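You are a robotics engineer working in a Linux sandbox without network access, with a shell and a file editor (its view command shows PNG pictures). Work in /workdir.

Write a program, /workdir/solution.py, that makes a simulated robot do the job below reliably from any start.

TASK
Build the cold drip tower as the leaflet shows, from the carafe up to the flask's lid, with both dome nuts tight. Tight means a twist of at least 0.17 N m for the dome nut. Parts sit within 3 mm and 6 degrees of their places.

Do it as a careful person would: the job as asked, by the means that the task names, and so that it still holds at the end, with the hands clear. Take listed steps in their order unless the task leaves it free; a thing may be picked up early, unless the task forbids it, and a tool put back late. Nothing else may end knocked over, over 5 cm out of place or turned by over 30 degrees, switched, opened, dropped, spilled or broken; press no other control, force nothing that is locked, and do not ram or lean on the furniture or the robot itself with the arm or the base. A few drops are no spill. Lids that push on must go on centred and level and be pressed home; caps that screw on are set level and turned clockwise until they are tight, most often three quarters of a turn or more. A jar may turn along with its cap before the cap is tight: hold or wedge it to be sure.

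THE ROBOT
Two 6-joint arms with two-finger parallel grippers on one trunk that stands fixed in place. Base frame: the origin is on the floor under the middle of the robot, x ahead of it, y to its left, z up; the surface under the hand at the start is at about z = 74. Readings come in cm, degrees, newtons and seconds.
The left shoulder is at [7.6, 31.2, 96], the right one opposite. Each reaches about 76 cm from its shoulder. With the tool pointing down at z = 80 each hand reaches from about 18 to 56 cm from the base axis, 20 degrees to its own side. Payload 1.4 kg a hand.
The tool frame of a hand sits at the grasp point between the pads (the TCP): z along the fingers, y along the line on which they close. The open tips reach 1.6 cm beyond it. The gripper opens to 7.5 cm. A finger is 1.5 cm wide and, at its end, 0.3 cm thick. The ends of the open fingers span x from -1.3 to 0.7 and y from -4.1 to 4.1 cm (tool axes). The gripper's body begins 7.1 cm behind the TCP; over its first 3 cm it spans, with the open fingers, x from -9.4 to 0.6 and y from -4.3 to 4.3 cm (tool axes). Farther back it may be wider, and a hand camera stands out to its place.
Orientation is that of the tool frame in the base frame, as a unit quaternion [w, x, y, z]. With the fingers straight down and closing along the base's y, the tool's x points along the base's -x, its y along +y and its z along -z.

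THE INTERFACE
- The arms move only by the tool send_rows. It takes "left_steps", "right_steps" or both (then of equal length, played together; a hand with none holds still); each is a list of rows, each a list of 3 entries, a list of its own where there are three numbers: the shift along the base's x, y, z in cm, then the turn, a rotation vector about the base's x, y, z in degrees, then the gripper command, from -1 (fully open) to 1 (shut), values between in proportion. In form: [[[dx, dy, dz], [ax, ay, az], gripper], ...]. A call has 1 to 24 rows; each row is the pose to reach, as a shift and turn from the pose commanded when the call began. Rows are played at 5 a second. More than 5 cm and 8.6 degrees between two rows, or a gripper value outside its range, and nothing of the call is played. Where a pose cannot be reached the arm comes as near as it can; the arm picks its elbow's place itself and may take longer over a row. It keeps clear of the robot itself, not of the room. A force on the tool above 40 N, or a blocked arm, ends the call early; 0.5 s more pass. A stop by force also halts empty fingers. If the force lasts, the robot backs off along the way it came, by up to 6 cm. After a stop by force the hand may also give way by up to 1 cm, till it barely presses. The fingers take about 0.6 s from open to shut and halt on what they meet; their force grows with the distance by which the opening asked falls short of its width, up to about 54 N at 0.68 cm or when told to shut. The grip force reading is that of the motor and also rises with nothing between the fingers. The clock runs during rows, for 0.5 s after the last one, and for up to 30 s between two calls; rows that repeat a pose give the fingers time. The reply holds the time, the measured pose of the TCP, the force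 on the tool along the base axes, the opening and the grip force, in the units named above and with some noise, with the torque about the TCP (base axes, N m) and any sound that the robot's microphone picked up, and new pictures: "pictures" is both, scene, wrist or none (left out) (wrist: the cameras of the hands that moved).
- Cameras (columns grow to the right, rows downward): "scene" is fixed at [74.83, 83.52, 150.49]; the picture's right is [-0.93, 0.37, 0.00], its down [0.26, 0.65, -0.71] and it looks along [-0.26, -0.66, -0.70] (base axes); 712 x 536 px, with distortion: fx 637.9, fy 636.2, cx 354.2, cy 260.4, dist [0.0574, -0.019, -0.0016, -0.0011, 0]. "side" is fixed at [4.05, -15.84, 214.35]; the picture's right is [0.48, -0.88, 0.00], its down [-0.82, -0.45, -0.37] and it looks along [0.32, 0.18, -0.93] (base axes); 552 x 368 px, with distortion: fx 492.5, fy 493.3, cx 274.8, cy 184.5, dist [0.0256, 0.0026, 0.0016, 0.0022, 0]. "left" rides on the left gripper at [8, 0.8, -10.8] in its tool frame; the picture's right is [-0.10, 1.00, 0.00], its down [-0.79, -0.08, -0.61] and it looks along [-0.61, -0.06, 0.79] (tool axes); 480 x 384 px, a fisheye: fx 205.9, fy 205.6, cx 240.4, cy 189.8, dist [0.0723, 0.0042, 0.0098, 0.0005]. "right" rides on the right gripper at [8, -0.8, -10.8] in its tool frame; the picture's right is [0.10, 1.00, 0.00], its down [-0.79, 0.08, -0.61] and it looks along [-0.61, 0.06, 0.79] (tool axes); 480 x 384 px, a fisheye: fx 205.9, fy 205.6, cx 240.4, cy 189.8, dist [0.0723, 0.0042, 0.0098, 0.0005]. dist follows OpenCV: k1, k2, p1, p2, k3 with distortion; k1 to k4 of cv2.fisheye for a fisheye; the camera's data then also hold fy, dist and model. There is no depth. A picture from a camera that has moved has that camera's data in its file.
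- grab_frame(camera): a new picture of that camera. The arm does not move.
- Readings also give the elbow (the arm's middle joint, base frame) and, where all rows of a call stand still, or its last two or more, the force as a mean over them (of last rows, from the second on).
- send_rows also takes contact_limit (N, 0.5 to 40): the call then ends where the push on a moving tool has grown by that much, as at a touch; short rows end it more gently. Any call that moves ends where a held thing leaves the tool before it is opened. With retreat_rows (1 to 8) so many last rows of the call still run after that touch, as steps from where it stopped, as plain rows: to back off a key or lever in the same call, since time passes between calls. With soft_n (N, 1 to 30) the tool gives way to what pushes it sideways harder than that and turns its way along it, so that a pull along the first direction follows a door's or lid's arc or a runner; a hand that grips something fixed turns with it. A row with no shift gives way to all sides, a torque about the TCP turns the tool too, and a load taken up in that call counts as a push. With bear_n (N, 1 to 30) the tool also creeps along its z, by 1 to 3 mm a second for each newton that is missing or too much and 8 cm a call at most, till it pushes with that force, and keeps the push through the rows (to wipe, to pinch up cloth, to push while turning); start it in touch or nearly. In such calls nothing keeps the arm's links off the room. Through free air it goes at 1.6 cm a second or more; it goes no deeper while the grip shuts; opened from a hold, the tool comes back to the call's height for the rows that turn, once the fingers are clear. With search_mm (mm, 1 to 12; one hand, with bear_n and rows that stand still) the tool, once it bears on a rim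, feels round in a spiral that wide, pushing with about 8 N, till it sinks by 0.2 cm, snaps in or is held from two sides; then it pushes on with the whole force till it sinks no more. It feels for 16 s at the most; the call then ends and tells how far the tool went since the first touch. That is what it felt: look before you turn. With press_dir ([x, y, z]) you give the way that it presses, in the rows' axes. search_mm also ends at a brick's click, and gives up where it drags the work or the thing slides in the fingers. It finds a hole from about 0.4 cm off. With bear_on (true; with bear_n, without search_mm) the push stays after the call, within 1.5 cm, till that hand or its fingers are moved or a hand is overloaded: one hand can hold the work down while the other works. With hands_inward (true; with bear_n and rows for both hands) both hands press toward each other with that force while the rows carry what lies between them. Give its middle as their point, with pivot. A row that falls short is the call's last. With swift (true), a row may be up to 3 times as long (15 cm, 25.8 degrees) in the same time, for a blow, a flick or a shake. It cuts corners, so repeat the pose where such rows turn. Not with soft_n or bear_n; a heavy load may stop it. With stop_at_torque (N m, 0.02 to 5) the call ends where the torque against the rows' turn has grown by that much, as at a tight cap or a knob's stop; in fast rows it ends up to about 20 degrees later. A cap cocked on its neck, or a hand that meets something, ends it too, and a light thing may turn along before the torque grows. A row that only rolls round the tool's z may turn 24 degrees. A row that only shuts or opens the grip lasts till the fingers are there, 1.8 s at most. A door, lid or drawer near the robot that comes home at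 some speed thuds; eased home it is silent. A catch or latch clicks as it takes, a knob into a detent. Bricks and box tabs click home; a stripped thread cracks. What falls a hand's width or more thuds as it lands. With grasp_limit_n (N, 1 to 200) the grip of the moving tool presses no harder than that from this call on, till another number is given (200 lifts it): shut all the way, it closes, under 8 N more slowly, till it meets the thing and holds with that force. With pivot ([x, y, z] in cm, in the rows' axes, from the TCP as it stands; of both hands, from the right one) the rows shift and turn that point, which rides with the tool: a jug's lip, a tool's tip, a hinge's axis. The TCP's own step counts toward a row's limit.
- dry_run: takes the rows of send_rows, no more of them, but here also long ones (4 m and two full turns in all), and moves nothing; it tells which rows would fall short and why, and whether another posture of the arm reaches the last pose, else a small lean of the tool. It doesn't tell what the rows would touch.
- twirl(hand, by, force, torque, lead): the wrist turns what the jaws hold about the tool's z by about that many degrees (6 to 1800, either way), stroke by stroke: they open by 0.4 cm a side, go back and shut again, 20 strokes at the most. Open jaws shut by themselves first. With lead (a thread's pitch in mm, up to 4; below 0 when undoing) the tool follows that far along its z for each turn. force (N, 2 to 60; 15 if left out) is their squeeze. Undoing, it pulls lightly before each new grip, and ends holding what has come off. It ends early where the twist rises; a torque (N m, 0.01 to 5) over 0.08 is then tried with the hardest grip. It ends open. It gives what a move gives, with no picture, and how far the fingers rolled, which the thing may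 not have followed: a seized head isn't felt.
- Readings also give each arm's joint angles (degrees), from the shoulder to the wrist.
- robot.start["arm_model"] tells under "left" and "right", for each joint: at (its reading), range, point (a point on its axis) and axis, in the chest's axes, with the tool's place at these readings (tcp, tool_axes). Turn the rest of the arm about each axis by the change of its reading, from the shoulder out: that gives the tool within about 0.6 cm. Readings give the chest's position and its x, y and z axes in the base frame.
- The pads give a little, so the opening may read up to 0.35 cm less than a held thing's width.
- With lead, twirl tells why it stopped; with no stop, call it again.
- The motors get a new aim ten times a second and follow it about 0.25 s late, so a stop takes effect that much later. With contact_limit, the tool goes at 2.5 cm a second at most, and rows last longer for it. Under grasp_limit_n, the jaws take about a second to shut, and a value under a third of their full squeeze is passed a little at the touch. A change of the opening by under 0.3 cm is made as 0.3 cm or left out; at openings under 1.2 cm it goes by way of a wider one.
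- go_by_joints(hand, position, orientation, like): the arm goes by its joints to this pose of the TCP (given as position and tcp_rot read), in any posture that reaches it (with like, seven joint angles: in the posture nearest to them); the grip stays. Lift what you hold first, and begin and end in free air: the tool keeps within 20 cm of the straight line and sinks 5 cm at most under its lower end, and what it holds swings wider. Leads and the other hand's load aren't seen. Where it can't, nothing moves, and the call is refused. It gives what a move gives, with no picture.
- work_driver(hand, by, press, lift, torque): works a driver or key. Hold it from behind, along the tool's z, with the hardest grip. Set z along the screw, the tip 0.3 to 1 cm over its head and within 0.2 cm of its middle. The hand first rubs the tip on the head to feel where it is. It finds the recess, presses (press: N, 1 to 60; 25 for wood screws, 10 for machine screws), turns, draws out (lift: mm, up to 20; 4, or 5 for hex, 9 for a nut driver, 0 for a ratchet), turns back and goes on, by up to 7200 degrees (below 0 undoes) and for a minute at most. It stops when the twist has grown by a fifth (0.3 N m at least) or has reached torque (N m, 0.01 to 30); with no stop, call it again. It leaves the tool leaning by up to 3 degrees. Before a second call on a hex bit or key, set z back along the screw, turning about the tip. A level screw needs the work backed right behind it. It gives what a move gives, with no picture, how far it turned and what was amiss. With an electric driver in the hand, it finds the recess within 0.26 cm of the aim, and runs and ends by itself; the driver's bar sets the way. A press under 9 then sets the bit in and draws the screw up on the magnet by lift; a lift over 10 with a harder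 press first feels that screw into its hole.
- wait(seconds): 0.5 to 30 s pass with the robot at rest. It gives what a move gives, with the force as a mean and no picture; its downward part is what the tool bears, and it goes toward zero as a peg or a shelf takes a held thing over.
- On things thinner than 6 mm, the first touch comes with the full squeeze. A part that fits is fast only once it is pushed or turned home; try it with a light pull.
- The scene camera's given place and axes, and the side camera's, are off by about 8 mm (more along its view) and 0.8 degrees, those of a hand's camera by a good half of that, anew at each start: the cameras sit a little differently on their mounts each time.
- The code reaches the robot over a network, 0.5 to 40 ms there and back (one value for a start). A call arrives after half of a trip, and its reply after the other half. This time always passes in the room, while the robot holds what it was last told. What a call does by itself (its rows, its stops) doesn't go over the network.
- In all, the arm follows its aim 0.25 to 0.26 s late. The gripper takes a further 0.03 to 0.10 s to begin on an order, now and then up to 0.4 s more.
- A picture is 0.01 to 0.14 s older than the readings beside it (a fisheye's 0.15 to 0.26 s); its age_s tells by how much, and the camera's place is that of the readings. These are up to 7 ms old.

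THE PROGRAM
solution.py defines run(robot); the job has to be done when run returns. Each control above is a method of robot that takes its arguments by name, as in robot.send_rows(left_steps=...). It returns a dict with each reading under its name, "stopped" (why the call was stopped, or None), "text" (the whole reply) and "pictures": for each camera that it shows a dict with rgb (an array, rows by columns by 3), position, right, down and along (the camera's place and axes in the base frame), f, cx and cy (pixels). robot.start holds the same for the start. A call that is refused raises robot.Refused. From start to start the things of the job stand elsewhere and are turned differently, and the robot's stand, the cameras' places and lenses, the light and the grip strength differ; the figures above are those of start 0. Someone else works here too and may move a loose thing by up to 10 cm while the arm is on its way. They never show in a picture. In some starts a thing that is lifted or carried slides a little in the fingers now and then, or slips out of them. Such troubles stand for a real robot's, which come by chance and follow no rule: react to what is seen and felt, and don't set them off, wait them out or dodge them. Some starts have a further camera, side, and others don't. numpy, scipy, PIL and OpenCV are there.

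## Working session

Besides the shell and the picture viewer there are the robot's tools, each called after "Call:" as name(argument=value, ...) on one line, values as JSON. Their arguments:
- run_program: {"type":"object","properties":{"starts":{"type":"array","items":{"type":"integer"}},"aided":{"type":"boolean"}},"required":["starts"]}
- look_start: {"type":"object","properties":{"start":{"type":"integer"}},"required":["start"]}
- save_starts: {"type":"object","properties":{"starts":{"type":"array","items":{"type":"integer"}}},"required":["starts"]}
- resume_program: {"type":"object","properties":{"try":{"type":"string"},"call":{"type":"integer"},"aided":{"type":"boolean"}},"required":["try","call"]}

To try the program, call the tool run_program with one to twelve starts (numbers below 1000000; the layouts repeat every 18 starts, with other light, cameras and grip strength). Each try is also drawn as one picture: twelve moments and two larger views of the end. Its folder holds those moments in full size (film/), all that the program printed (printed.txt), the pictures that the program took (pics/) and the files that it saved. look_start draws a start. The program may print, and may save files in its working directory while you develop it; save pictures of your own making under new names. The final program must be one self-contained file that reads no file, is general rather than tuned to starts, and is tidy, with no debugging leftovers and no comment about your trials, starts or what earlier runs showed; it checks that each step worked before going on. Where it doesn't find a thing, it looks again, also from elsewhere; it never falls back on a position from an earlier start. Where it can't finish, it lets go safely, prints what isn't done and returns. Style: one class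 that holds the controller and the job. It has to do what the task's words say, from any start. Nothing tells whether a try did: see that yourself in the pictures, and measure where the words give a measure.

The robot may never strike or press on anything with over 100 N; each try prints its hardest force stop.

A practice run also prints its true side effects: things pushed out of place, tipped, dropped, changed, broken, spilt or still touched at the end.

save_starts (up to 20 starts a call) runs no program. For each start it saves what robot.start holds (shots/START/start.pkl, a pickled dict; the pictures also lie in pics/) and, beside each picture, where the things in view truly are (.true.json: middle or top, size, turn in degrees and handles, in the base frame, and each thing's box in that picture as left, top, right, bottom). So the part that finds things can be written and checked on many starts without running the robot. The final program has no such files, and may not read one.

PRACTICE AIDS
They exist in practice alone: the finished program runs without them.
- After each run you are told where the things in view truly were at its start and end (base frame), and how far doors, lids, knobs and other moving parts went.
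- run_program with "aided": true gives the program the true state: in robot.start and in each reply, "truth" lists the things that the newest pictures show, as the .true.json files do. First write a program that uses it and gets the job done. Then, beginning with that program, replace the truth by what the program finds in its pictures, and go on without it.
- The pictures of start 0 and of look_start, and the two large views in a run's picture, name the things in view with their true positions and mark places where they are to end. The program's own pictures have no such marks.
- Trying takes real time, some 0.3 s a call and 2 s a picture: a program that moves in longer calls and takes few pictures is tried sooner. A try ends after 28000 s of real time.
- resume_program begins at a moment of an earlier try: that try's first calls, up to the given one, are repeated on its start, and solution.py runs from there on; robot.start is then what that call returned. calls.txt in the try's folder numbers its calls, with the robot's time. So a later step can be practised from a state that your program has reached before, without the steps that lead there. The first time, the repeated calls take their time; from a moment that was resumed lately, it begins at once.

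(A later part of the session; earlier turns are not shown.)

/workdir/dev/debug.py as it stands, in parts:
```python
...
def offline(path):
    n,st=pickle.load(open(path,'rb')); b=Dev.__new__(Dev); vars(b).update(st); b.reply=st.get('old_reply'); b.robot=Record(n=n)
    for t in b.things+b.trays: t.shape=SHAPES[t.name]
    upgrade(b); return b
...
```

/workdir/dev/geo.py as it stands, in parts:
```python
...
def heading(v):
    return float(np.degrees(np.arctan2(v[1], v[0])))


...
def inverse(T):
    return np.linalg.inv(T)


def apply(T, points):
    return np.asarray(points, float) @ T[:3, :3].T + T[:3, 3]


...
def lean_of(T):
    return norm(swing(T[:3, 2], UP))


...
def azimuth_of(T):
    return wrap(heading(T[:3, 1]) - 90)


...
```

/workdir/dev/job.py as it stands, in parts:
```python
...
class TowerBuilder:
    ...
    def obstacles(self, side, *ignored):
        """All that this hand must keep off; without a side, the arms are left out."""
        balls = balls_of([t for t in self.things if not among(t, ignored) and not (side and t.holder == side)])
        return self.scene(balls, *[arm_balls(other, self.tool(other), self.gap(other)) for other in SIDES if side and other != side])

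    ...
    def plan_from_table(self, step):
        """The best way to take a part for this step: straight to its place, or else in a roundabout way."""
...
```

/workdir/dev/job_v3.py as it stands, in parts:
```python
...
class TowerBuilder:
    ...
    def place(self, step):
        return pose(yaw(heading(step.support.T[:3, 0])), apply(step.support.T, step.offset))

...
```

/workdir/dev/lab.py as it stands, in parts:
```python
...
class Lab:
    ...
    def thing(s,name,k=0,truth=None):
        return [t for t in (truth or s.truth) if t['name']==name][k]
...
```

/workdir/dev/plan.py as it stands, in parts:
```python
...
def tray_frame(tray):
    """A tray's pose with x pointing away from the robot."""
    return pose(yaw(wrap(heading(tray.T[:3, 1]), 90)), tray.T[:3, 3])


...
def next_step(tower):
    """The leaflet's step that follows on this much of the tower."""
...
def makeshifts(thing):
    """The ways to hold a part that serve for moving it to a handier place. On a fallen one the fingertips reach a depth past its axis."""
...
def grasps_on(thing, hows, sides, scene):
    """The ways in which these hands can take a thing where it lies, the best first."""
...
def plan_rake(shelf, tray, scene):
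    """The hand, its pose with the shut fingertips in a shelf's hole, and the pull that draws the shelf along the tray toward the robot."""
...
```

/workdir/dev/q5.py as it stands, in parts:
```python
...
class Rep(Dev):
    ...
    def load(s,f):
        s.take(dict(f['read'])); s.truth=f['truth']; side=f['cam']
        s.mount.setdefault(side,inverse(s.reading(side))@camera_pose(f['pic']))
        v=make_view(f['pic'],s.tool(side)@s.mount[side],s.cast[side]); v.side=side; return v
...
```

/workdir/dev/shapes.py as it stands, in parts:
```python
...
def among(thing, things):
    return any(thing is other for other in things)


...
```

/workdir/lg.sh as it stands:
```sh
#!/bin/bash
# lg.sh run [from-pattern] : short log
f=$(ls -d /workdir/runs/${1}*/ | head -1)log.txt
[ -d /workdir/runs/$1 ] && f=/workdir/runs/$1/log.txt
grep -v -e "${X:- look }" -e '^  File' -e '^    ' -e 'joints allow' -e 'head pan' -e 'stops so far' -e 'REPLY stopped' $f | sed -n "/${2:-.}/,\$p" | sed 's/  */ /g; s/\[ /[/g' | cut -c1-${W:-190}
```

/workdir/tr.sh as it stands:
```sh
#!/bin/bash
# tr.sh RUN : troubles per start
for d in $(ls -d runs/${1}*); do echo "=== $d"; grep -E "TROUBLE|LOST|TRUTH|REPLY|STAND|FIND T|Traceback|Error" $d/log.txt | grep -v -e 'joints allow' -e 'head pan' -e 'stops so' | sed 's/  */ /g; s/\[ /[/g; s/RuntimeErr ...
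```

```bash
cd /workdir && cat dev/vision.py && W=200 N=10 ./tr.sh 051
```

```text
from geo import *
from shapes import *

# ---------------------------------------------------------------- pictures

EDGE_NOISE, EDGE_BIAS, EDGES_THAT_COUNT = 0.7, 0.2, 50


def camera_pose(picture):
    u, _, vt = np.linalg.svd(np.array([picture['right'], picture['down'], picture['along']], float).T)
    return pose(u @ vt, picture['position'])


def make_view(picture, eye, cast):
    """A hand camera's picture with its log brightness and chroma; eye is the camera's pose."""
    rgb = picture['rgb'].astype(np.float32)
    log = np.log(cv2.GaussianBlur(rgb, (0, 0), 0.7) + 6)
    tone = np.dstack([np.log(rgb.mean(2) + 12), log[..., 0] - log[..., 1] - cast[0], log[..., 2] - log[..., 1] - cast[1]])
    return Record(rgb=rgb, tone=tone.astype(np.float32), eye=eye, f=np.array([picture['f'], picture['fy']]),
                  c=np.array([picture['cx'], picture['cy']]), k=np.asarray(picture['dist'], float))


def pixels(view, points):
    q = (points - view.eye[:3, 3]) @ view.eye[:3, :3]
    r = np.hypot(q[..., 0], q[..., 1]) + 1e-9
    t = np.arctan2(r, q[..., 2])
    bent = t * np.polyval(np.r_[view.k[::-1], 1.0], t * t)
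    return q[..., :2] * (bent / r)[..., None] * view.f + view.c


def sample(image, uv):
    uv = np.asarray(uv, np.float32)
    return cv2.remap(image, uv[..., 0], uv[..., 1], cv2.INTER_LINEAR, borderMode=cv2.BORDER_REPLICATE)


def in_picture(view, uv, border=3):
    u, v = uv[..., 0], uv[..., 1]
    height, width = view.rgb.shape[:2]
    inside = (u > border) & (u < width - 1 - border) & (v > border) & (v < height - 1 - border)
    return inside & (np.hypot(u - view.c[0], v - view.c[1]) < 1.12 * view.f[0])


def table_chroma(view):
    """The chroma of the bare table, which is the brighter part of the area ahead."""
    uv = pixels(view, np.array(list(itertools.product(range(32, 72, 2), range(-16, 36, 2), [TABLE]))))
    tone = sample(view.tone, uv[in_picture(view, uv)][None])[0]
    return np.median(tone[tone[:, 0] > np.median(tone[:, 0]), 1:], 0)


def crosses(solid, eye, ends):
    """Which of the segments from the eye to the ends pass through a solid."""
    ray = ends - eye
    if solid.kind == 'hull':
        rate, depth = ray @ solid.planes[:, :3].T, solid.planes[:, :3] @ eye + solid.planes[:, 3]
        t = -depth / np.where(np.abs(rate) < 1e-9, 1e-9, rate)
        entering = rate < -1e-9
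        return np.maximum(np.where(entering, t, 0).max(1), 0) < np.minimum(np.where(entering, 1, t).min(1), 1)
    dz = np.where(np.abs(ray[:, 2]) < 1e-9, 1e-9, ray[:, 2])
    ta, tb = (solid.z0 - eye[2]) / dz, (solid.z1 - eye[2]) / dz
    lo, hi = np.maximum(np.minimum(ta, tb), 0), np.minimum(np.maximum(ta, tb), 1)
    slope = (solid.r1 - solid.r0) / (solid.z1 - solid.z0)
    r, dr, e = solid.r0 + slope * (eye[2] - solid.z0), slope * dz, eye[:2] - solid.at
    a, b, c = (ray[:, :2] ** 2).sum(1) - dr * dr, ray[:, :2] @ e - r * dr, e @ e - r * r
    a = np.where(np.abs(a) < 1e-9, 1e-9, a)
    if solid.kind == 'band':
        root = np.sqrt(np.maximum(b * b - a * c, 0))
        t = np.stack([-b - root, -b + root]) / a
        return (root > 0) & ((t > lo) & (t < hi)).any(0)
    t = np.stack([lo, hi, np.clip(-b / a, lo, np.maximum(lo, hi))])
    return (lo < hi) & ((a * t * t + 2 * b * t + c).min(0) < 0)


def hidden(eye, points, things, glass=False):
    """Which of the points the things hide from the eye, or else which of them lie behind their glass."""
    rays = unit(points - eye)
    ends, blocked = points - 0.12 * rays, np.zeros(len(points), bool)
    for thing in things:
        offset = middle_of(thing) - eye
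        along = np.clip(rays @ offset, 0, np.linalg.norm(points - eye, axis=1))
        if not (np.linalg.norm(offset - along[:, None] * rays, axis=1) < thing.shape.size).any():
            continue
        back = inverse(thing.T)
        local_eye, local_ends = apply(back, eye), apply(back, ends)
        for solid in thing.shape.solids:
            if solid.colour == 'glass' if glass else solid.opaque:
                blocked |= crosses(solid, local_eye, local_ends)
    return blocked


def solid_edges(solid, eye, step):
    """Candidate edges of a solid in its own frame: points, tangents, points within the material, and which are creases."""
    out = []

    def ring(r, z, within, crease):
        count = int(np.clip(2 * np.pi * r / step, 12, 72))
        a = (np.arange(count) + 0.5) * 2 * np.pi / count + np.arctan2(*(eye[:2] - solid.at)[::-1])
        radial, centre = np.stack([np.cos(a), np.sin(a), 0 * a], 1), np.append(solid.at, 0)
        tangents = radial[:, [1, 0, 2]] * [-1, 1, 0]
        out.append((centre + z * UP + r * radial, tangents, centre + within[1] * UP + within[0] * radial, crease))

    def line(a, b, within, crease=False):
        count = int(np.clip(round(norm(b - a) / step), 1, 40))
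        points = a + np.outer((np.arange(count) + 0.5) / count, b - a)
        out.append((points, np.tile(unit(b - a), (count, 1)), np.tile(within, (count, 1)), crease))

    if solid.kind == 'hull':
        for a, b, upper in solid.lines:
            line(a, b, np.append(solid.middle[:2], a[2] - 0.01) if upper else solid.middle, upper and eye[2] > a[2] + 2)
    elif solid.kind == 'bore':
        ring(solid.r0, solid.z0, (solid.r0 + 0.2, solid.z0), True)
    else:
        e = eye[:2] - solid.at
        steepness = (eye[2] - solid.z1) / (norm(e) + 1e-9) if solid.flat else 0
        if solid.kind == 'band':
            for z in (solid.z0, solid.z1):
                ring(solid.r0, z, (solid.r0, solid.middle[2]), True)
        else:
            ring(solid.r1, solid.z1, (0, solid.z1 if steepness > 0.35 else solid.middle[2]), steepness > 0.35)
            if steepness < 0.9:
                ring(solid.r0, solid.z0, (0, solid.middle[2]), False)
        cosine = (solid.r0 + (solid.r1 - solid.r0) * (eye[2] - solid.z0) / (solid.z1 - solid.z0)) / (norm(e) + 1e-9)
        if abs(cosine) < 0.95 and steepness < 0.9:
            for sign in (-1, 1):
                radial = toward(heading(e) + sign * np.degrees(np.arccos(cosine)))
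                line(np.append(solid.at, solid.z0) + solid.r0 * radial, np.append(solid.at, solid.z1) + solid.r1 * radial, solid.middle)
    points, tangents, within = (np.vstack([o[i] for o in out]) for i in range(3))
    return points, tangents, within, np.concatenate([np.full(len(o[0]), o[3]) for o in out])


def outline_of(view, thing, spacing=3.0):
    """A thing's contours and creases in its own frame, with tangents, outward directions, colours and weights."""
    eye = apply(inverse(thing.T), view.eye[:3, 3])
    found = []
    for solid in thing.shape.solids:
        step = spacing * solid.spacing * max(norm(solid.middle - eye), 8.0) / view.f[0]
        points, tangents, within, crease = solid_edges(solid, eye, step)
        outward = unit(np.cross(points - eye, tangents))
        outward *= np.where(((within - points) * outward).sum(1) > 0, -1, 1)[:, None]
        beside = eye + 3 * (points - eye + outward * np.linalg.norm(points - eye, axis=1)[:, None] * 0.5 / view.f[0])
        keep = np.ones(len(points), bool)
        for other in thing.shape.solids:
            if other.kind in ('cone', 'hull') and other.colour == solid.colour:
                keep &= ~crosses(other, eye, beside)
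        keep |= crease
        found.append((points[keep], tangents[keep], outward[keep], np.tile(COLOURS[solid.colour], (keep.sum(), 1)),
                      np.full(keep.sum(), 0.2 if solid.colour == 'glass' else 1.0)))
    return [np.concatenate(column) for column in zip(*found)]


def carried(T, outline):
    return [apply(T, outline[0]), outline[1] @ T[:3, :3].T, outline[2] @ T[:3, :3].T, *outline[3:]]


def project(view, T, outline):
    """An outline at pose T as edges in the picture, with their normals and their motion per cm."""
    points, tangents, outward, colours, weights = carried(T, outline)
    uv = pixels(view, points)
    rate = (pixels(view, points[:, None] + 0.01 * np.eye(3)) - uv[:, None]).transpose(0, 2, 1) * 100
    normal = unit(np.einsum('nij,nj->ni', rate, tangents)[:, ::-1] * [1, -1])
    normal *= np.sign(np.einsum('ni,nij,nj->n', normal, rate, outward))[:, None]
    return Record(points=points, uv=uv, normal=normal, rate=rate, colours=colours, weights=weights)


def seen_outline(view, thing, others, spacing=3.0):
    outline = outline_of(view, thing, spacing)
    points = apply(thing.T, outline[0])
    keep = in_picture(view, pixels(view, points))
    keep[keep] = ~hidden(view.eye[:3, 3], points[keep], [thing, *others])
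    outline[4][hidden(view.eye[:3, 3], points, others, glass=True)] *= 0.2
    return [column[keep] for column in outline]


def twist_rate(edges, origin):
    """How the edges move in the picture per unit of twist about the origin."""
    return np.concatenate([edges.rate, np.radians(np.cross((edges.points - origin)[:, None, :], edges.rate))], -1)


def likeness(tone, colours):
    """How well tones fit materials."""
    miss = ((tone[..., 1:] - colours[..., :2]) / colours[..., 2:4]) ** 2
    light = np.maximum(np.maximum(colours[..., 4] - tone[..., 0], tone[..., 0] - colours[..., 5]), 0) / 0.3
    return 1 / (1 + (0.25 * (miss[..., 0] + miss[..., 1]) + light * light) ** 2)


def edge_score(view, inside, outside, colours):
    inner, outer = sample(view.tone, inside), sample(view.tone, outside)
    step = (inner - outer) ** 2
    contrast = step[..., 0] + 5 * (step[..., 1] + step[..., 2])
    return contrast / (contrast + 0.04) * (0.15 + 0.85 * likeness(inner, colours)) * (1 - 0.4 * likeness(outer, colours))


def search(view, edges, rate, count=1500):
    """The mix of the rate's columns, each about one at the most, that lays the edges best on the picture."""
    pick = np.linspace(0, len(edges.uv) - 1, min(len(edges.uv), 140)).astype(int)
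    uv, normal, colours, weights, rate = (a[pick].astype(np.float32) for a in (edges.uv, edges.normal, edges.colours, edges.weights, rate))
    width = float(np.sqrt((rate ** 2).sum((1, 2)).mean()))
    random = np.random.default_rng(0)
    best = np.zeros((1, 6), np.float32)
    for scale, keep in ((1.15, 30), (0.4, 12), (0.16, 5), (0.06, 1)):
        trials = np.repeat(best, count // len(best), 0)
        trials = np.vstack([best, trials + scale * random.standard_normal(trials.shape)]).astype(np.float32)
        moved = uv + (trials @ rate.reshape(-1, 6).T).reshape(len(trials), -1, 2)
        reach = normal * float(np.clip(0.25 * width * scale, 1.3, 3.5))
        score = edge_score(view, moved - reach, moved + reach, colours)
        score = (score * in_picture(view, moved)) @ weights / weights.sum() - 0.003 * (trials ** 2).sum(1)
        best = trials[np.argsort(-score)[:keep]]
        count = max(count // 2, 200)
        if width * scale < 1.5:
            break
    return best[0]


def find_edges(view, edges, reach):
    """How far along its normal the picture shows each edge, and how clearly."""
    steps = np.arange(-reach - 1, reach + 1.01, 0.5)
    line = edges.uv[:, None] + steps[:, None] * edges.normal[:, None]
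    side = edges.normal[:, None, ::-1] * [0.8, -0.8]
    profile = (sample(view.rgb, line - side) + sample(view.rgb, line) + sample(view.rgb, line + side)) / 3
    slope = profile[:, 2:] - profile[:, :-2]
    grey = slope.mean(2, keepdims=True)
    slope = np.sqrt(grey[..., 0] ** 2 + 4 * ((slope - grey) ** 2).mean(2))
    strength = slope / (0.5 * profile[:, 1:-1].mean(2) + 25)
    middle = steps[2:-2]
    peak = (slope[:, 1:-1] >= slope[:, :-2]) & (slope[:, 1:-1] > slope[:, 2:])
    fits = 0.3 + 0.7 * likeness(sample(view.tone, line[:, 2:-2] - 1.5 * edges.normal[:, None]), edges.colours[:, None])
    clear = strength[:, 1:-1] ** 2 / (strength[:, 1:-1] ** 2 + 0.01) * fits * peak
    index = np.argmax(clear * np.exp(-0.5 * (middle / (0.8 * reach)) ** 2), 1)
    rows = np.arange(len(index))
    a, b, c = (slope[rows, index + i] for i in range(3))
    return middle[index] + 0.25 * np.clip((a - c) / np.minimum(a - 2 * b + c, -1e-6), -1, 1), clear[rows, index]


def fit(view, start, covariance, outline_at):
    """Lays an outline on the picture, beginning at a pose whose twist has this covariance.

    Gives the pose, the share of the edges that were found, and the picture's evidence on the twist in information form;
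    None where too little of the outline is in view."""
    outline = outline_at(start)
    if outline[4].sum() < 10:
        return None
    covariance = covariance + 1e-8 * np.eye(6)
    root = np.linalg.cholesky(covariance)
    edges = project(view, start, outline)
    twist = root @ search(view, edges, twist_rate(edges, start[:3, 3]) @ root)
    prior = np.zeros((7, 7))
    prior[:6, :6], prior[6, 6] = np.linalg.inv(covariance), EDGE_BIAS ** -2
    estimate = np.append(twist, 0.0)
    for reach, renew in ((3, True), (2.5, False), (2, True), (1.5, False)):
        T = twisted(start, estimate[:6])
        outline = outline_at(T) if renew else outline
        if outline[4].sum() < 10:
            return None
        edges = project(view, T, outline)
        offset, clear = find_edges(view, edges, reach)
        rows = np.c_[np.einsum('ni,nij->nj', edges.normal, twist_rate(edges, T[:3, 3])), np.ones(len(offset))]
        offset = offset + rows[:, :6] @ estimate[:6]
        for width in (reach, reach / 2, max(reach / 3, 0.7)):
            weight = clear * np.sqrt(edges.weights) / (1 + ((offset - rows @ estimate) / width) ** 2) ** 2
            weight *= min(1.0, EDGES_THAT_COUNT / (weight.sum() + 1e-9)) / EDGE_NOISE ** 2
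            information, evidence = (rows.T * weight) @ rows, (rows.T * weight) @ offset
            estimate = np.linalg.solve(information + prior, evidence)
    found = (np.abs(offset - rows @ estimate) < 0.8) * np.minimum(clear / 0.4, 1)
    link = information[:6, 6] / (information[6, 6] + prior[6, 6])
    tint = likeness(sample(view.tone, np.stack([edges.uv - depth * edges.normal for depth in (1.5, 3.5)])), edges.colours).max(0)
    return Record(T=twisted(start, estimate[:6]), count=edges.weights.sum(), share=np.average(found, weights=edges.weights),
                  tint=np.average(tint, weights=edges.weights), extent=norm(edges.uv.std(0)),
                  information=information[:6, :6] - np.outer(link, information[6, :6]), evidence=evidence[:6] - link * evidence[6])


def fit_thing(view, thing, covariance, others, squash=np.eye(4)):
    def outline_at(T):
        points, *rest = seen_outline(view, Record(T=T @ squash, shape=thing.shape), others)
        return [apply(squash, points), *rest]

    return fit(view, thing.T, covariance, outline_at)


def fit_mount(view, mount, gap):
    """Where the camera truly sits on the hand, from the outline of the fingers."""
    spread = lever(-mount[:3, 3]) @ np.diag([0.4, 0.4, 0.45, 0.3, 0.3, 0.3])
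    result = fit(varied(view, eye=mount), np.eye(4), spread @ spread.T, lambda T: finger_outline(gap))
    return inverse(result.T) @ mount


def covered(view, things):
    """A mask of the picture's border and of what these things fill in it."""
    grid = np.dstack(np.meshgrid(np.arange(view.rgb.shape[1]), np.arange(view.rgb.shape[0])))
    mask = (~in_picture(view, grid)).astype(np.uint8)
    for thing in things:
        for solid in thing.shape.solids:
            points = apply(thing.T, solid.skin)
            points = points[unit(points - view.eye[:3, 3]) @ view.eye[:3, 2] > 0.2]
            if solid.opaque and solid.kind != 'band' and len(points) > 3:
                cv2.fillConvexPoly(mask, cv2.convexHull(pixels(view, points).round().astype(np.int32)), 1)
    return mask


def scan(view, name, rests, cells, step, mask):
    """Tries a shape in each of these resting poses at each cell of the table. Gives the best distinct poses with their scores."""
    shape, foot, scored = SHAPES[name], view.eye[:3, 3] * [1, 1, 0], []
    cells = cells[sample(mask, pixels(view, cells + UP)[None])[0] == 0] if shape.size < 8 else cells
    cells = cells[(unit(cells - view.eye[:3, 3]) @ view.eye[:3, 2] > 0.4) & (np.linalg.norm(cells - view.eye[:3, 3], axis=1) < 75)]
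    if not len(cells):
        return []
    radial = unit((cells - foot) * [1, 1, 0])
    frames = np.stack([radial, np.cross(UP, radial), 0 * radial + UP], 1).astype(np.float32)
    distance = np.linalg.norm((cells - foot)[:, :2], axis=1)
    rings = (np.arctan2(distance, view.eye[2, 3] - TABLE) / 0.2).astype(int)
    for ring, rest in itertools.product(np.unique(rings), rests):
        chosen = np.flatnonzero(rings == ring)
        model = Record(T=shifted(rest, foot + [distance[chosen].mean(), 0, TABLE]), shape=shape)
        outline = outline_of(view, model)
        index = np.flatnonzero(~hidden(view.eye[:3, 3], apply(model.T, outline[0]), [model]) & (outline[4] > 0.5))
        points, _, outward, colours, _ = (column[index[np.linspace(0, len(index) - 1, 40).astype(int)]] for column in outline)
        inside, outside = (pixels(view, apply(rest, points + sign * 0.55 * step * outward) @ frames[chosen] + cells[chosen, None])
                           for sign in (-1, 1))
        open_ = (sample(mask, inside) | sample(mask, outside)) == 0
        score = (edge_score(view, inside, outside, colours) * open_).sum(1) / (0.7 * open_.sum(1) + 12)
        scored += [(score[k], pose(frames[chosen[k]].T, cells[chosen[k]]) @ rest, rest) for k in np.argsort(-score)[:40]]
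    best = []
    for score, T, rest in sorted(scored, key=lambda pair: -pair[0]):
        if all(norm(apply(T, shape.middle) - apply(other, shape.middle)) > 2.5 * step or T[:3, 2] @ other[:3, 2] < 0.7 for _, other, _ in best):
            best.append((score, T, rest))
            if len(best) == (10 if len(rests) < 30 else 20):
                break
    return best
=== runs/051_start38
[37 70s] FIND TOWER
[537 704s] STAND nut [29.76 -13.71 74.42] (0,)
[549 718s] TRUTH elsewhere nut [30.8, -13.3, 77.8] tilt 51 yaw 70.0
[552 724s] TROUBLE ('the nut is not where it was') pick:546 < fetch:638
[644 832s] REPLY right hand out of reach, approached as far as the arm can row 10 (row 10: joint 4 at its end (1 is at the shoulder); short by 0.2 cm and 5.0 degrees)
[644 832s] TROUBLE ('right hand out of reach, approached as far as the arm can') drive:381 < follow:386 < wiggle:407 < sink:749 < seat:723
[644 832s] STAND nut [23.82 -16.07 74.46] (0,)
[673 875s] TROUBLE ('the nut has turned in the fingers') check_grip:703 < line_up:733 < seat:721
[673 875s] STAND nut [29.76 -13.71 74.42] (0,)
[724 945s] REPLY heard thud
=== runs/051_start39
[35 63s] FIND TOWER
[537 744s] TRUTH elsewhere nut [48.9, -33.0, 75.6] tilt 0 yaw 90.0
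[537 744s] TROUBLE ('the nut is not where it was') pick:546 < fetch:638
=== runs/051_start41
=== runs/051_start42
[36 65s] FIND TOWER
=== runs/051_start44
[36 62s] FIND TOWER
[374 487s] STAND shelf [49.33 -24.81 75.6 ] (0,)
=== runs/051_start45
[35 65s] FIND TOWER
[70 127s] TRUTH elsewhere filter [33.8, 48.6, 76.7] tilt 0 yaw -88.0
[236 337s] TROUBLE ('stopped in row 7 (left hand): the held thing left the tool') drive:381 < follow:386 < glide:390 < go:445 < travel:450 < bring:655 < seat:716
[236 337s] LOST dish [38.71 26.25 86.25] gap 2.77
[239 340s] TRUTH elsewhere dish [37.7, 31.6, 75.8] tilt 16 yaw -100.0
[603 842s] TROUBLE ('the nut does not get tight') screw:832
[743 1064s] TROUBLE ('stopped in row 6 (right hand): the held thing left the tool') drive:381 < follow:386 < glide:390 < go:445 < travel:450 < bring:655 < seat:716
[743 1064s] LOST valve [33.44 -14.77 88.42] gap 3.31
[746 1068s] TRUTH elsewhere valve [31.4, -12.3, 76.9] tilt 90 yaw -168.0
[768 1098s] TROUBLE ('the valve is not where it was') pick:546 < fetch:638
=== runs/051_start47
[34 82s] FIND TOWER
[374 499s] STAND shelf [51.7 -30.42 75.54] (0,)
[467 649s] REPLY left hand out of reach, approached as far as the arm can row 1 (row 1: the arm can't take that pose from this posture; short by 0.0 cm and 3.0 degrees)
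[777 1114s] TROUBLE ('the nut does not get tight') screw:832
[792 1136s] REPLY right hand out of reach, approached as far as the arm can row 1 (row 1: the arm can't take that pose from this posture; short by 0.0 cm and 3.0 degrees)
=== runs/051_start49
[33 65s] FIND TOWER
[135 213s] STAND shelf [56. -17.41 75.56] (-8,)
[150 240s] TROUBLE ('the shelf is not where it was') pick:546 < fetch:638
[166 264s] STAND shelf [56.2 -17.44 75.56] (0,)
[443 599s] TRUTH elsewhere shelf [69.7, -7.6, 75.9] tilt 9 yaw 67.0
[460 634s] TRUTH elsewhere shelf [65.2, -16.1, 75.9] tilt 9 yaw 79.0
[460 634s] TRUTH elsewhere nut [41.4, -25.3, 75.6] tilt 0 yaw 82.0
[460 634s] TROUBLE ('no hand can take the shelf to its place') fetch:645
=== runs/051_start50
[25 79s] REPLY heard thud
[25 79s] TROUBLE ('stopped in row 21 (left hand): the held thing left the tool') drive:381 < follow:386 < glide:390 < go:445 < <genexpr>:452 < travel:452 < bring:655 < seat:716
[25 79s] LOST carafe [36.98 32.51 90.52] gap 3.28
[28 82s] TRUTH elsewhere carafe [37.5, 41.1, 77.3] tilt 90 yaw -14.0
[28 82s] TRUTH elsewhere dish [35.3, 32.1, 75.7] tilt 12 yaw -36.0
[52 132s] TROUBLE ('cannot find: carafe') search:503 < find_again:909 < recover:951
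[80 193s] TROUBLE ('cannot find: carafe') search:503 < recover:952
=== runs/051_start52
[559 765s] STAND nut [28.25 -14.02 74.4 ] (0,)
[564 776s] REPLY the right forearm leant on something, up to 32 N 
[564 776s] REPLY hardest press of base, trunk or arm so far 32 N
[565 776s] TRUTH elsewhere shelf [41.6, 9.6, 100.2] tilt 5 yaw 133.0
[566 779s] REPLY the right forearm leant on something, up to 31 N 
[566 779s] REPLY hardest press of base, trunk or arm so far 32 N
[571 783s] TRUTH elsewhere valve [24.0, -26.4, 76.4] tilt 0 yaw -89.0
[571 783s] TRUTH elsewhere nut [26.2, -16.2, 75.6] tilt 0 yaw 72.0
[572 789s] REPLY hardest press of base, trunk or arm so far 32 N
[584 809s] TRUTH elsewhere valve [23.4, -24.7, 77.6] tilt 5 yaw -88.0
=== runs/051_start53
[34 59s] FIND TOWER
=== runs/051_start61
[36 63s] FIND TOWER
[76 127s] TRUTH elsewhere filter [55.1, 33.8, 76.7] tilt 0 yaw -86.0
[384 467s] TROUBLE ('no hand can take the shelf to its place') fetch:645
```

```bash
cd /workdir/dev && cat > o1.py <<'EOF'
import os; os.environ['OMP_NUM_THREADS']=os.environ['OPENBLAS_NUM_THREADS']='1'
from debug import *
import sys
def desc(p):
    if p.worst<=0: return f'NONE {p.worst:.2f}'
    T=p.thing.T@p.grasp
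    return f'{p.side} az {azimuth_of(T):.0f} tilt {180-lean_of(T):.0f} depth {p.how.depth} worst {p.worst:.2f} picking {p.picking:.2f} '+('END ' if p.how is SHELF_END else '')+(f'aside {p.aside.support.T[:3,3]} {p.aside.leans[1]}' if p.aside else '')+(f'meet {p.meeting.place[:3,3]} lean {lean_of(p.meeting.place):.0f}' if p.meeting else '')
if __name__=='__main__':
  for path in sys.argv[1:]:
    b=offline('/workdir/runs/'+path+'.pkl')
    step=next_step(b.tower); t=time.time()
    p=b.plan_from_table(step)
    print(path,step.name,[x.T[:3,3] for x in b.things if x.name==step.name and not among(x,b.tower)],desc(p),'%.1fs'%(time.time()-t))
EOF
ls /workdir/runs/051_start49/state* /workdir/runs/051_start61/state*; python3 o1.py 051_start49/state_8 051_start61/state_8 051_start38/state_10 051_start52/state_10 051_start44/state_8 051_start47/state_8 051_start38/state_9 051_start52/state_9
```

```text
/workdir/runs/051_start49/state_0.pkl
/workdir/runs/051_start49/state_1.pkl
/workdir/runs/051_start49/state_2.pkl
/workdir/runs/051_start49/state_3.pkl
/workdir/runs/051_start49/state_4.pkl
/workdir/runs/051_start49/state_5.pkl
/workdir/runs/051_start49/state_6.pkl
/workdir/runs/051_start49/state_7.pkl
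/workdir/runs/051_start49/state_8.pkl
/workdir/runs/051_start49/state_survey.pkl
/workdir/runs/051_start49/state_t1.pkl
/workdir/runs/051_start49/state_t2.pkl
/workdir/runs/051_start49/state_t3.pkl
/workdir/runs/051_start49/state_t4.pkl
/workdir/runs/051_start49/state_t5.pkl
/workdir/runs/051_start49/state_t6.pkl
/workdir/runs/051_start49/state_t7.pkl
/workdir/runs/051_start49/state_t8.pkl
/workdir/runs/051_start61/state_0.pkl
/workdir/runs/051_start61/state_1.pkl
/workdir/runs/051_start61/state_2.pkl
/workdir/runs/051_start61/state_3.pkl
/workdir/runs/051_start61/state_4.pkl
/workdir/runs/051_start61/state_5.pkl
/workdir/runs/051_start61/state_6.pkl
/workdir/runs/051_start61/state_7.pkl
/workdir/runs/051_start61/state_8.pkl
/workdir/runs/051_start61/state_survey.pkl
/workdir/runs/051_start61/state_t1.pkl
/workdir/runs/051_start61/state_t2.pkl
/workdir/runs/051_start61/state_t3.pkl
/workdir/runs/051_start61/state_t4.pkl
/workdir/runs/051_start61/state_t5.pkl
/workdir/runs/051_start61/state_t6.pkl
/workdir/runs/051_start61/state_t7.pkl
051_start49/state_8 shelf [array([70.96, -2.97, 74.91])] NONE -9.00 0.1s
051_start61/state_8 shelf [array([ 69.58, -19.47,  75.3 ])] NONE -9.00 0.1s
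051_start38/state_10 nut [array([ 23.22, -31.02,  74.41])] left az -94 tilt 45 depth None worst 0.94 picking 0.94 aside [42.  37.  74.4] (0,) 11.5s
051_start52/state_10 nut [array([ 21.94, -31.42,  74.39])] right az 59 tilt 12 depth None worst 0.40 picking 0.40 aside [ 42.  -15.5  74.4] (0,) 2.9s
051_start44/state_8 shelf [array([ 53.99, -28.32,  75.13])] right az -9 tilt 18 depth None worst 0.69 picking 0.69 aside [ 49.35 -24.8   75.6 ] (0,) 1.4s
051_start47/state_8 shelf [array([ 50.56, -14.34,  74.74])] right az -73 tilt 40 depth None worst 0.60 picking 0.60 aside [ 51.72 -30.42  75.54] (0,) 1.9s
051_start38/state_9 nut [array([ 24.03, -15.95,  74.44]), array([ 23.19, -31.01,  74.4 ])] left az -100 tilt 36 depth None worst 1.31 picking 1.31  0.5s
051_start52/state_9 nut [array([ 21.94, -31.41,  74.39]), array([ 22.43, -16.3 ,  74.4 ])] left az -161 tilt 45 depth None worst 0.97 picking 0.97 aside [42.  40.  74.4] (0,) 9.0s
```

```bash
cd /workdir && W=200 ./lg.sh 051_start61 'saved 8' | head -30; echo; W=200 ./lg.sh 051_start49 'saved 8' | head -30; cd dev; cat > o2.py <<'EOF'
from o1 import *
for path in sys.argv[1:]:
    b=offline('/workdir/runs/'+path+'.pkl')
    print(path,'tray',b.trays[1].T[:3,3],heading(tray_frame(b.trays[1])[:3,0]),'base',b.tower[0].T[:3,3],heading(b.tower[0].T[:3,0]))
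    for s in b.things:
        if s.name=='shelf' and not among(s,b.tower):
            print(' shelf',s.T[:3,3],'yaw',heading(s.T[:3,0]),'lean',lean_of(s.T),s.T[:3,2],'in tray',apply(inverse(tray_frame(b.trays[1])),s.T[:3,3]))
            r=plan_rake(s,b.trays[1],b.obstacles(None,s)); print(' rake',r and (r.side,r.pull,180-lean_of(r.T)))
            for hows in ([HANDLING['shelf']],makeshifts(s)):
                o=grasps_on(s,hows,SIDES,b.obstacles(None,s)); print('  options',len(o),[(x.side,round(x.picking,2),x.how is SHELF_END,round(180-lean_of(s.T@x.grasp))) for x in o[:6]])
EOF
python3 o2.py 051_start49/state_8 051_start49/state_t2 051_start61/state_8 051_start61/state_t1
```

```text
[384 467s] == saved 8
[384 467s] RAKE
[384 467s] raked False
[384 467s] TROUBLE RuntimeError('no hand can take the shelf to its place') fetch:645 < add_part:868 < persist:959
[384 467s] == saved t1
[384 467s] FIND AGAIN shelf [69.58 -19.47 75.3 ]
[387 473s] RAKE
[387 473s] raked False
[387 473s] TROUBLE RuntimeError('no hand can take the shelf to its place') fetch:645 < add_part:868 < persist:959
[387 473s] == saved t2
[387 473s] FIND AGAIN shelf [69.74 -19.55 75.03]
[389 474s] RAKE
[389 474s] raked False
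[389 474s] TROUBLE RuntimeError('no hand can take the shelf to its place') fetch:645 < add_part:868 < persist:959
[389 474s] == saved t3
[389 474s] FIND AGAIN shelf [69.73 -19.52 75.12]
[391 475s] RAKE
[391 475s] raked False
[391 475s] TROUBLE RuntimeError('no hand can take the shelf to its place') fetch:645 < add_part:868 < persist:959
[391 475s] == saved t4
[391 475s] FIND AGAIN shelf [69.84 -19.46 75.07]
[393 476s] RAKE
[393 476s] raked False
[393 476s] TROUBLE RuntimeError('no hand can take the shelf to its place') fetch:645 < add_part:868 < persist:959
[393 476s] == saved t5
[393 476s] FIND AGAIN shelf [69.8 -19.39 75.04]
[395 478s] RAKE
[395 478s] raked False
[395 478s] TROUBLE RuntimeError('no hand can take the shelf to its place') fetch:645 < add_part:868 < persist:959
[395 478s] == saved t6

[433 579s] == saved 8
[433 579s] RAKE
[440 596s] FIND AGAIN shelf [68.28 -9.44 74.92]
[443 599s] TRUTH elsewhere shelf [69.7, -7.6, 75.9] tilt 9 yaw 67.0
[443 599s] raked True
[443 599s] RAKE
[449 611s] FIND AGAIN shelf [66.66 -13.66 75.06]
[452 614s] raked True
[452 614s] RAKE
[457 631s] FIND AGAIN shelf [64.49 -18.32 75.26]
[460 634s] TRUTH elsewhere shelf [65.2, -16.1, 75.9] tilt 9 yaw 79.0
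[460 634s] TRUTH elsewhere nut [41.4, -25.3, 75.6] tilt 0 yaw 82.0
[460 634s] raked True
[460 634s] RAKE
[460 634s] raked False
[460 634s] TROUBLE RuntimeError('no hand can take the shelf to its place') fetch:645 < add_part:868 < persist:959
[460 634s] == saved t2
[460 634s] FIND AGAIN shelf [65.13 -15.91 75.16]
[462 643s] RAKE
[462 643s] raked False
[462 643s] TROUBLE RuntimeError('no hand can take the shelf to its place') fetch:645 < add_part:868 < persist:959
[462 643s] == saved t3
[462 643s] FIND AGAIN shelf [65.19 -15.85 75.02]
[464 644s] RAKE
[464 644s] raked False
[464 644s] TROUBLE RuntimeError('no hand can take the shelf to its place') fetch:645 < add_part:868 < persist:959
[464 644s] == saved t4
[464 644s] FIND AGAIN shelf [65.25 -15.79 74.96]
[466 646s] RAKE
[466 646s] raked False
051_start49/state_8 tray [ 54.56 -17.35  74.01] -3.062007270300455 base [44.83  9.33 74.06] 90.76422305778817
 shelf [70.96 -2.97 74.91] yaw 66.7274019575985 lean 6.440233774725416 [0.05 0.1  0.99] in tray [15.61 15.23  0.91]
 rake None
  options 0 []
  options 0 []
051_start49/state_t2 tray [ 54.55 -17.35  74.01] -3.0945943646319733 base [44.84  9.33 74.06] 90.73584002609375
 shelf [ 65.13 -15.91  75.16] yaw 77.80748451597711 lean 9.16985472465937 [ 0.14 -0.07  0.99] in tray [10.48  2.01  1.15]
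 rake None
  options 7 [('right', np.float64(0.4), False, 30), ('right', np.float64(0.4), False, 31), ('right', np.float64(0.4), False, 31), ('right', np.float64(0.4), False, 32), ('right', np.float64(0.4), False, 33), ('right', np.float64(0.4), False, 34)]
  options 14 [('right', np.float64(0.35), False, 32), ('right', np.float64(0.35), False, 33), ('right', np.float64(0.35), False, 33), ('right', np.float64(0.27), False, 34), ('right', np.float64(0.14), False, 35), ('right', np.float64(0.03), False, 36)]
051_start61/state_8 tray [ 51.23 -23.17  74.01] -2.8046319339803745 base [42.64  2.53 74.04] -90.96979573489641
 shelf [ 69.58 -19.47  75.3 ] yaw 87.21576072315361 lean 9.07496635796952 [ 0.16 -0.01  0.99] in tray [18.15  4.59  1.29]
 rake None
  options 0 []
  options 0 []
051_start61/state_t1 tray [ 51.23 -23.17  74.01] -2.8046319339803745 base [42.64  2.53 74.04] -90.96979573489641
 shelf [ 69.58 -19.47  75.3 ] yaw 87.21576072315361 lean 9.07496635796952 [ 0.16 -0.01  0.99] in tray [18.15  4.59  1.29]
 rake None
  options 0 []
  options 0 []
```

```bash
cd /workdir && grep -E "find|TRUTH|STAND|pick" runs/051_start49/log.txt | head -20 | cut -c1-260; grep -E "find r|TRUTH|STAND|pick" runs/051_start61/log.txt | head -12 | cut -c1-260; python3 - <<'EOF'
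import json,glob,numpy as np,re
rows=[]
for d in glob.glob('/workdir/shots/*'):
    s=int(d.split('/')[-1]); seen={}
    for f in glob.glob(d+'/pics/*.true.json')+glob.glob(d+'/*.true.json'):
        T=json.load(open(f)); T=T if isinstance(T,list) else T.get('things',T)
        for x in T:
            seen[(x['name'],tuple(x.get('centre',x.get('top'))))]=x
    sh=sorted([(round(float(np.hypot(k[1][0]-6,k[1][1]+30)),1),k[1],x['yaw'],x['tilt']) for k,x in seen.items() if 'shelf' in k[0]])
    rows.append((s%18,s,sh))
for r in sorted(rows): 
    if r[2] and r[2][-1][0]>55: print(r)
EOF
```

```text
[3 4s]   f0 find l ['base'] base:0.86/0.9/186 base err[-0.44 -0.81 -0.  ] lean 0.0/0
[3 4s]   f1 find l ['tray'] tray:0.89/1.0/66 tray [53.53 40.69] 87
[4 4s]   f1 find r ['tray'] tray:0.75/0.8/65 tray [ 54.65 -17.56] 87
[6 10s]   f3 find l ['tray'] tray:0.95/0.9/67 tray [52.9  41.92] 89
[6 10s]   f3 find l ['flask', 'beaker', 'carafe'] flas:0.86/0.7/80 beak:0.90/0.7/76 cara:0.90/0.9/38 flask err[0.16 0.46 0.05] lean 0.2/0 | beaker err[ 0.13  0.5  -0.01] lean 0.1/0 | carafe err[ 0.21  0.61 -0.03] lean 0.2/0
[6 10s]   f3 find l ['dish', 'collar', 'filter'] dish:1.00/1.0/61 coll:1.00/1.0/53 filt:0.96/1.0/50 dish err[0.21 0.45 0.05] lean 0.0/0 | collar err[ 0.12  0.52 -0.01] lean 0.1/0 | filter err[0.19 0.49 0.04] lean 0.1/0
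[6 10s]   f3 find l ['seal'] seal:1.00/1.0/50 seal err[0.1  0.45 0.03] lean 0.1/0
[6 10s]   f3 find l ['lid'] lid:0.83/1.0/89 lid err[0.27 0.41 0.03] lean 0.0/0
[8 16s]   f4 find r ['tray'] tray:0.80/0.8/71 tray [ 54.5  -17.19] 87
[8 16s]   f4 find r ['shelf', 'shelf'] shel:0.87/0.9/144 shel:0.90/1.0/105 shelf err[ 0.19  0.3  -0.16] lean 3.5/3 | shelf err[ 1.12  0.68 -0.77] lean 5.7/6
[8 16s]   f4 find r ['spacer', 'spacer', 'valve', 'nut', 'nut'] spac:0.95/1.0/56 spac:0.92/1.0/64 valv:0.85/1.0/60 nut:1.00/0.9/44 nut:1.00/1.0/44 spacer err[0.28 0.34 0.05] lean 0.1/0 | spacer err[0.18 0.26 0.05] lean 0.1/0 | valve err[ 0.22  0.23 -0.02] lean
[36 68s]   f11 find l ['base'] base:0.86/0.9/200 base err[-0.86  0.33  0.  ] lean 0.0/0
[36 68s] pick carafe left az -13 tilt 45 worst 1.2 [62.09 50.33 74.37]
[80 138s] pick collar left az -2 tilt 36 worst 1.9 [52.53 50.4  74.4 ]
[119 180s] pick shelf right az -4 tilt 33 worst 0.4 [ 56.25 -22.21  75.36]
[135 213s] STAND shelf [ 56.   -17.41  75.56] (-8,)
[147 234s] pick shelf right az 35 tilt 33 worst 0.8 [ 55.94 -17.4   75.53]
[150 240s] TROUBLE RuntimeError('the shelf is not where it was') pick:546 < fetch:638 < add_part:868 < persist:959
[153 244s]   f63 find r ['shelf'] shel:0.92/1.0/135 shelf err[-0.21  0.51 -0.33] lean 5.2/2
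[153 244s] pick shelf right az -24 tilt 38 worst 0.8 [ 56.03 -17.11  75.28]
[4 4s]   f1 find r ['tray'] tray:0.80/0.7/65 tray [ 55.2  -23.22] 88
[8 16s]   f4 find r ['tray'] tray:0.57/0.8/64 tray [ 51.96 -23.08] 88
[8 16s]   f4 find r ['shelf', 'shelf'] shel:0.91/1.0/137 shel:0.94/1.0/116 shelf err[ 1.04 -0.26 -0.25] lean 0.7/0 | shelf err[ 1.19 -0.05 -0.32] lean 9.3/9
[8 16s]   f4 find r ['spacer', 'spacer', 'valve', 'nut', 'nut'] spac:0.93/0.9/60 spac:0.93/0.9/56 valv:0.93/1.0/60 nut:1.00/0.9/44 nut:1.00/0.9/38 spacer err[ 1.05 -0.42  0.05] lean 0.1/0 | spacer err[ 0.82 -0.32  0.05] lean 0.1/0 | valve err[ 0.92 -0.45 -0.01
[39 66s] pick carafe left az -8 tilt 45 worst 1.2 [64.42 44.36 74.37]
[73 119s] pick collar left az -37 tilt 36 worst 1.8 [54.74 44.31 74.41]
[76 127s] TRUTH elsewhere filter [55.1, 33.8, 76.7] tilt 0 yaw -86.0
[119 167s] pick shelf right az 28 tilt 27 worst 2.0 [ 56.41 -23.6   75.49]
[166 225s] pick beaker left az -29 tilt 45 worst 1.6 [64.24 35.87 74.35]
[201 269s] pick filter left az 5 tilt 26 worst 1.7 [55.47 33.57 74.46]
[247 322s] pick dish left az -4 tilt 36 worst 1.6 [54.64 27.4  74.43]
[281 358s] pick spacer right az 20 tilt 45 worst 1.2 [ 49.54 -13.04  74.4 ]
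(0, 0, [(45.1, (49.7, -18.9, 76.2), -89.0, 0), (57.1, (60.3, -12.4, 76.1), 69.0, 4)])
(0, 108, [(45.1, (49.7, -18.9, 76.2), -89.0, 0), (57.1, (60.3, -12.4, 76.1), 69.0, 4)])
(3, 3, [(49.2, (55.2, -29.1, 76.2), -90.0, 0), (62.1, (67.8, -36.5, 76.0), 93.0, 9)])
(3, 111, [(49.2, (55.2, -29.1, 76.2), -90.0, 0), (62.1, (67.8, -36.5, 76.0), 93.0, 9)])
(6, 6, [(47.5, (52.2, -18.9, 76.2), -98.0, 0), (58.8, (64.1, -21.1, 76.1), -98.0, 9)])
(6, 114, [(47.5, (52.2, -18.9, 76.2), -98.0, 0), (58.8, (64.1, -21.1, 76.1), -98.0, 9)])
(7, 7, [(50.6, (56.1, -23.0, 76.2), -92.0, 0), (64.3, (69.4, -19.0, 75.9), -92.0, 9)])
(7, 43, [(50.6, (56.1, -23.0, 76.2), -92.0, 0), (64.3, (69.4, -19.0, 75.9), -92.0, 9)])
(7, 115, [(50.6, (56.1, -23.0, 76.2), -92.0, 0), (64.3, (69.4, -19.1, 75.9), -92.0, 9)])
(10, 10, [(45.9, (51.5, -23.8, 76.2), -90.0, 0), (59.3, (65.3, -28.5, 75.8), 65.0, 11)])
(10, 100, [(45.9, (51.5, -23.8, 76.2), -90.0, 0), (59.3, (65.3, -28.5, 75.8), 65.0, 11)])
(10, 118, [(45.9, (51.5, -23.8, 76.2), -90.0, 0), (59.3, (65.3, -28.5, 75.8), 65.0, 11)])
(13, 13, [(50.8, (56.2, -22.4, 76.1), -109.0, 3), (69.7, (70.3, -3.1, 75.7), 64.0, 6)])
(13, 103, [(50.8, (56.2, -22.4, 76.1), -109.0, 3), (69.7, (70.3, -3.1, 75.7), 64.0, 6)])
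(17, 17, [(49.1, (55.0, -33.2, 76.2), -93.0, 0), (59.7, (65.7, -32.2, 76.2), -111.0, 0)])
(17, 107, [(49.1, (55.0, -33.2, 76.2), -93.0, 0), (59.7, (65.7, -32.2, 76.2), -111.0, 0)])
```

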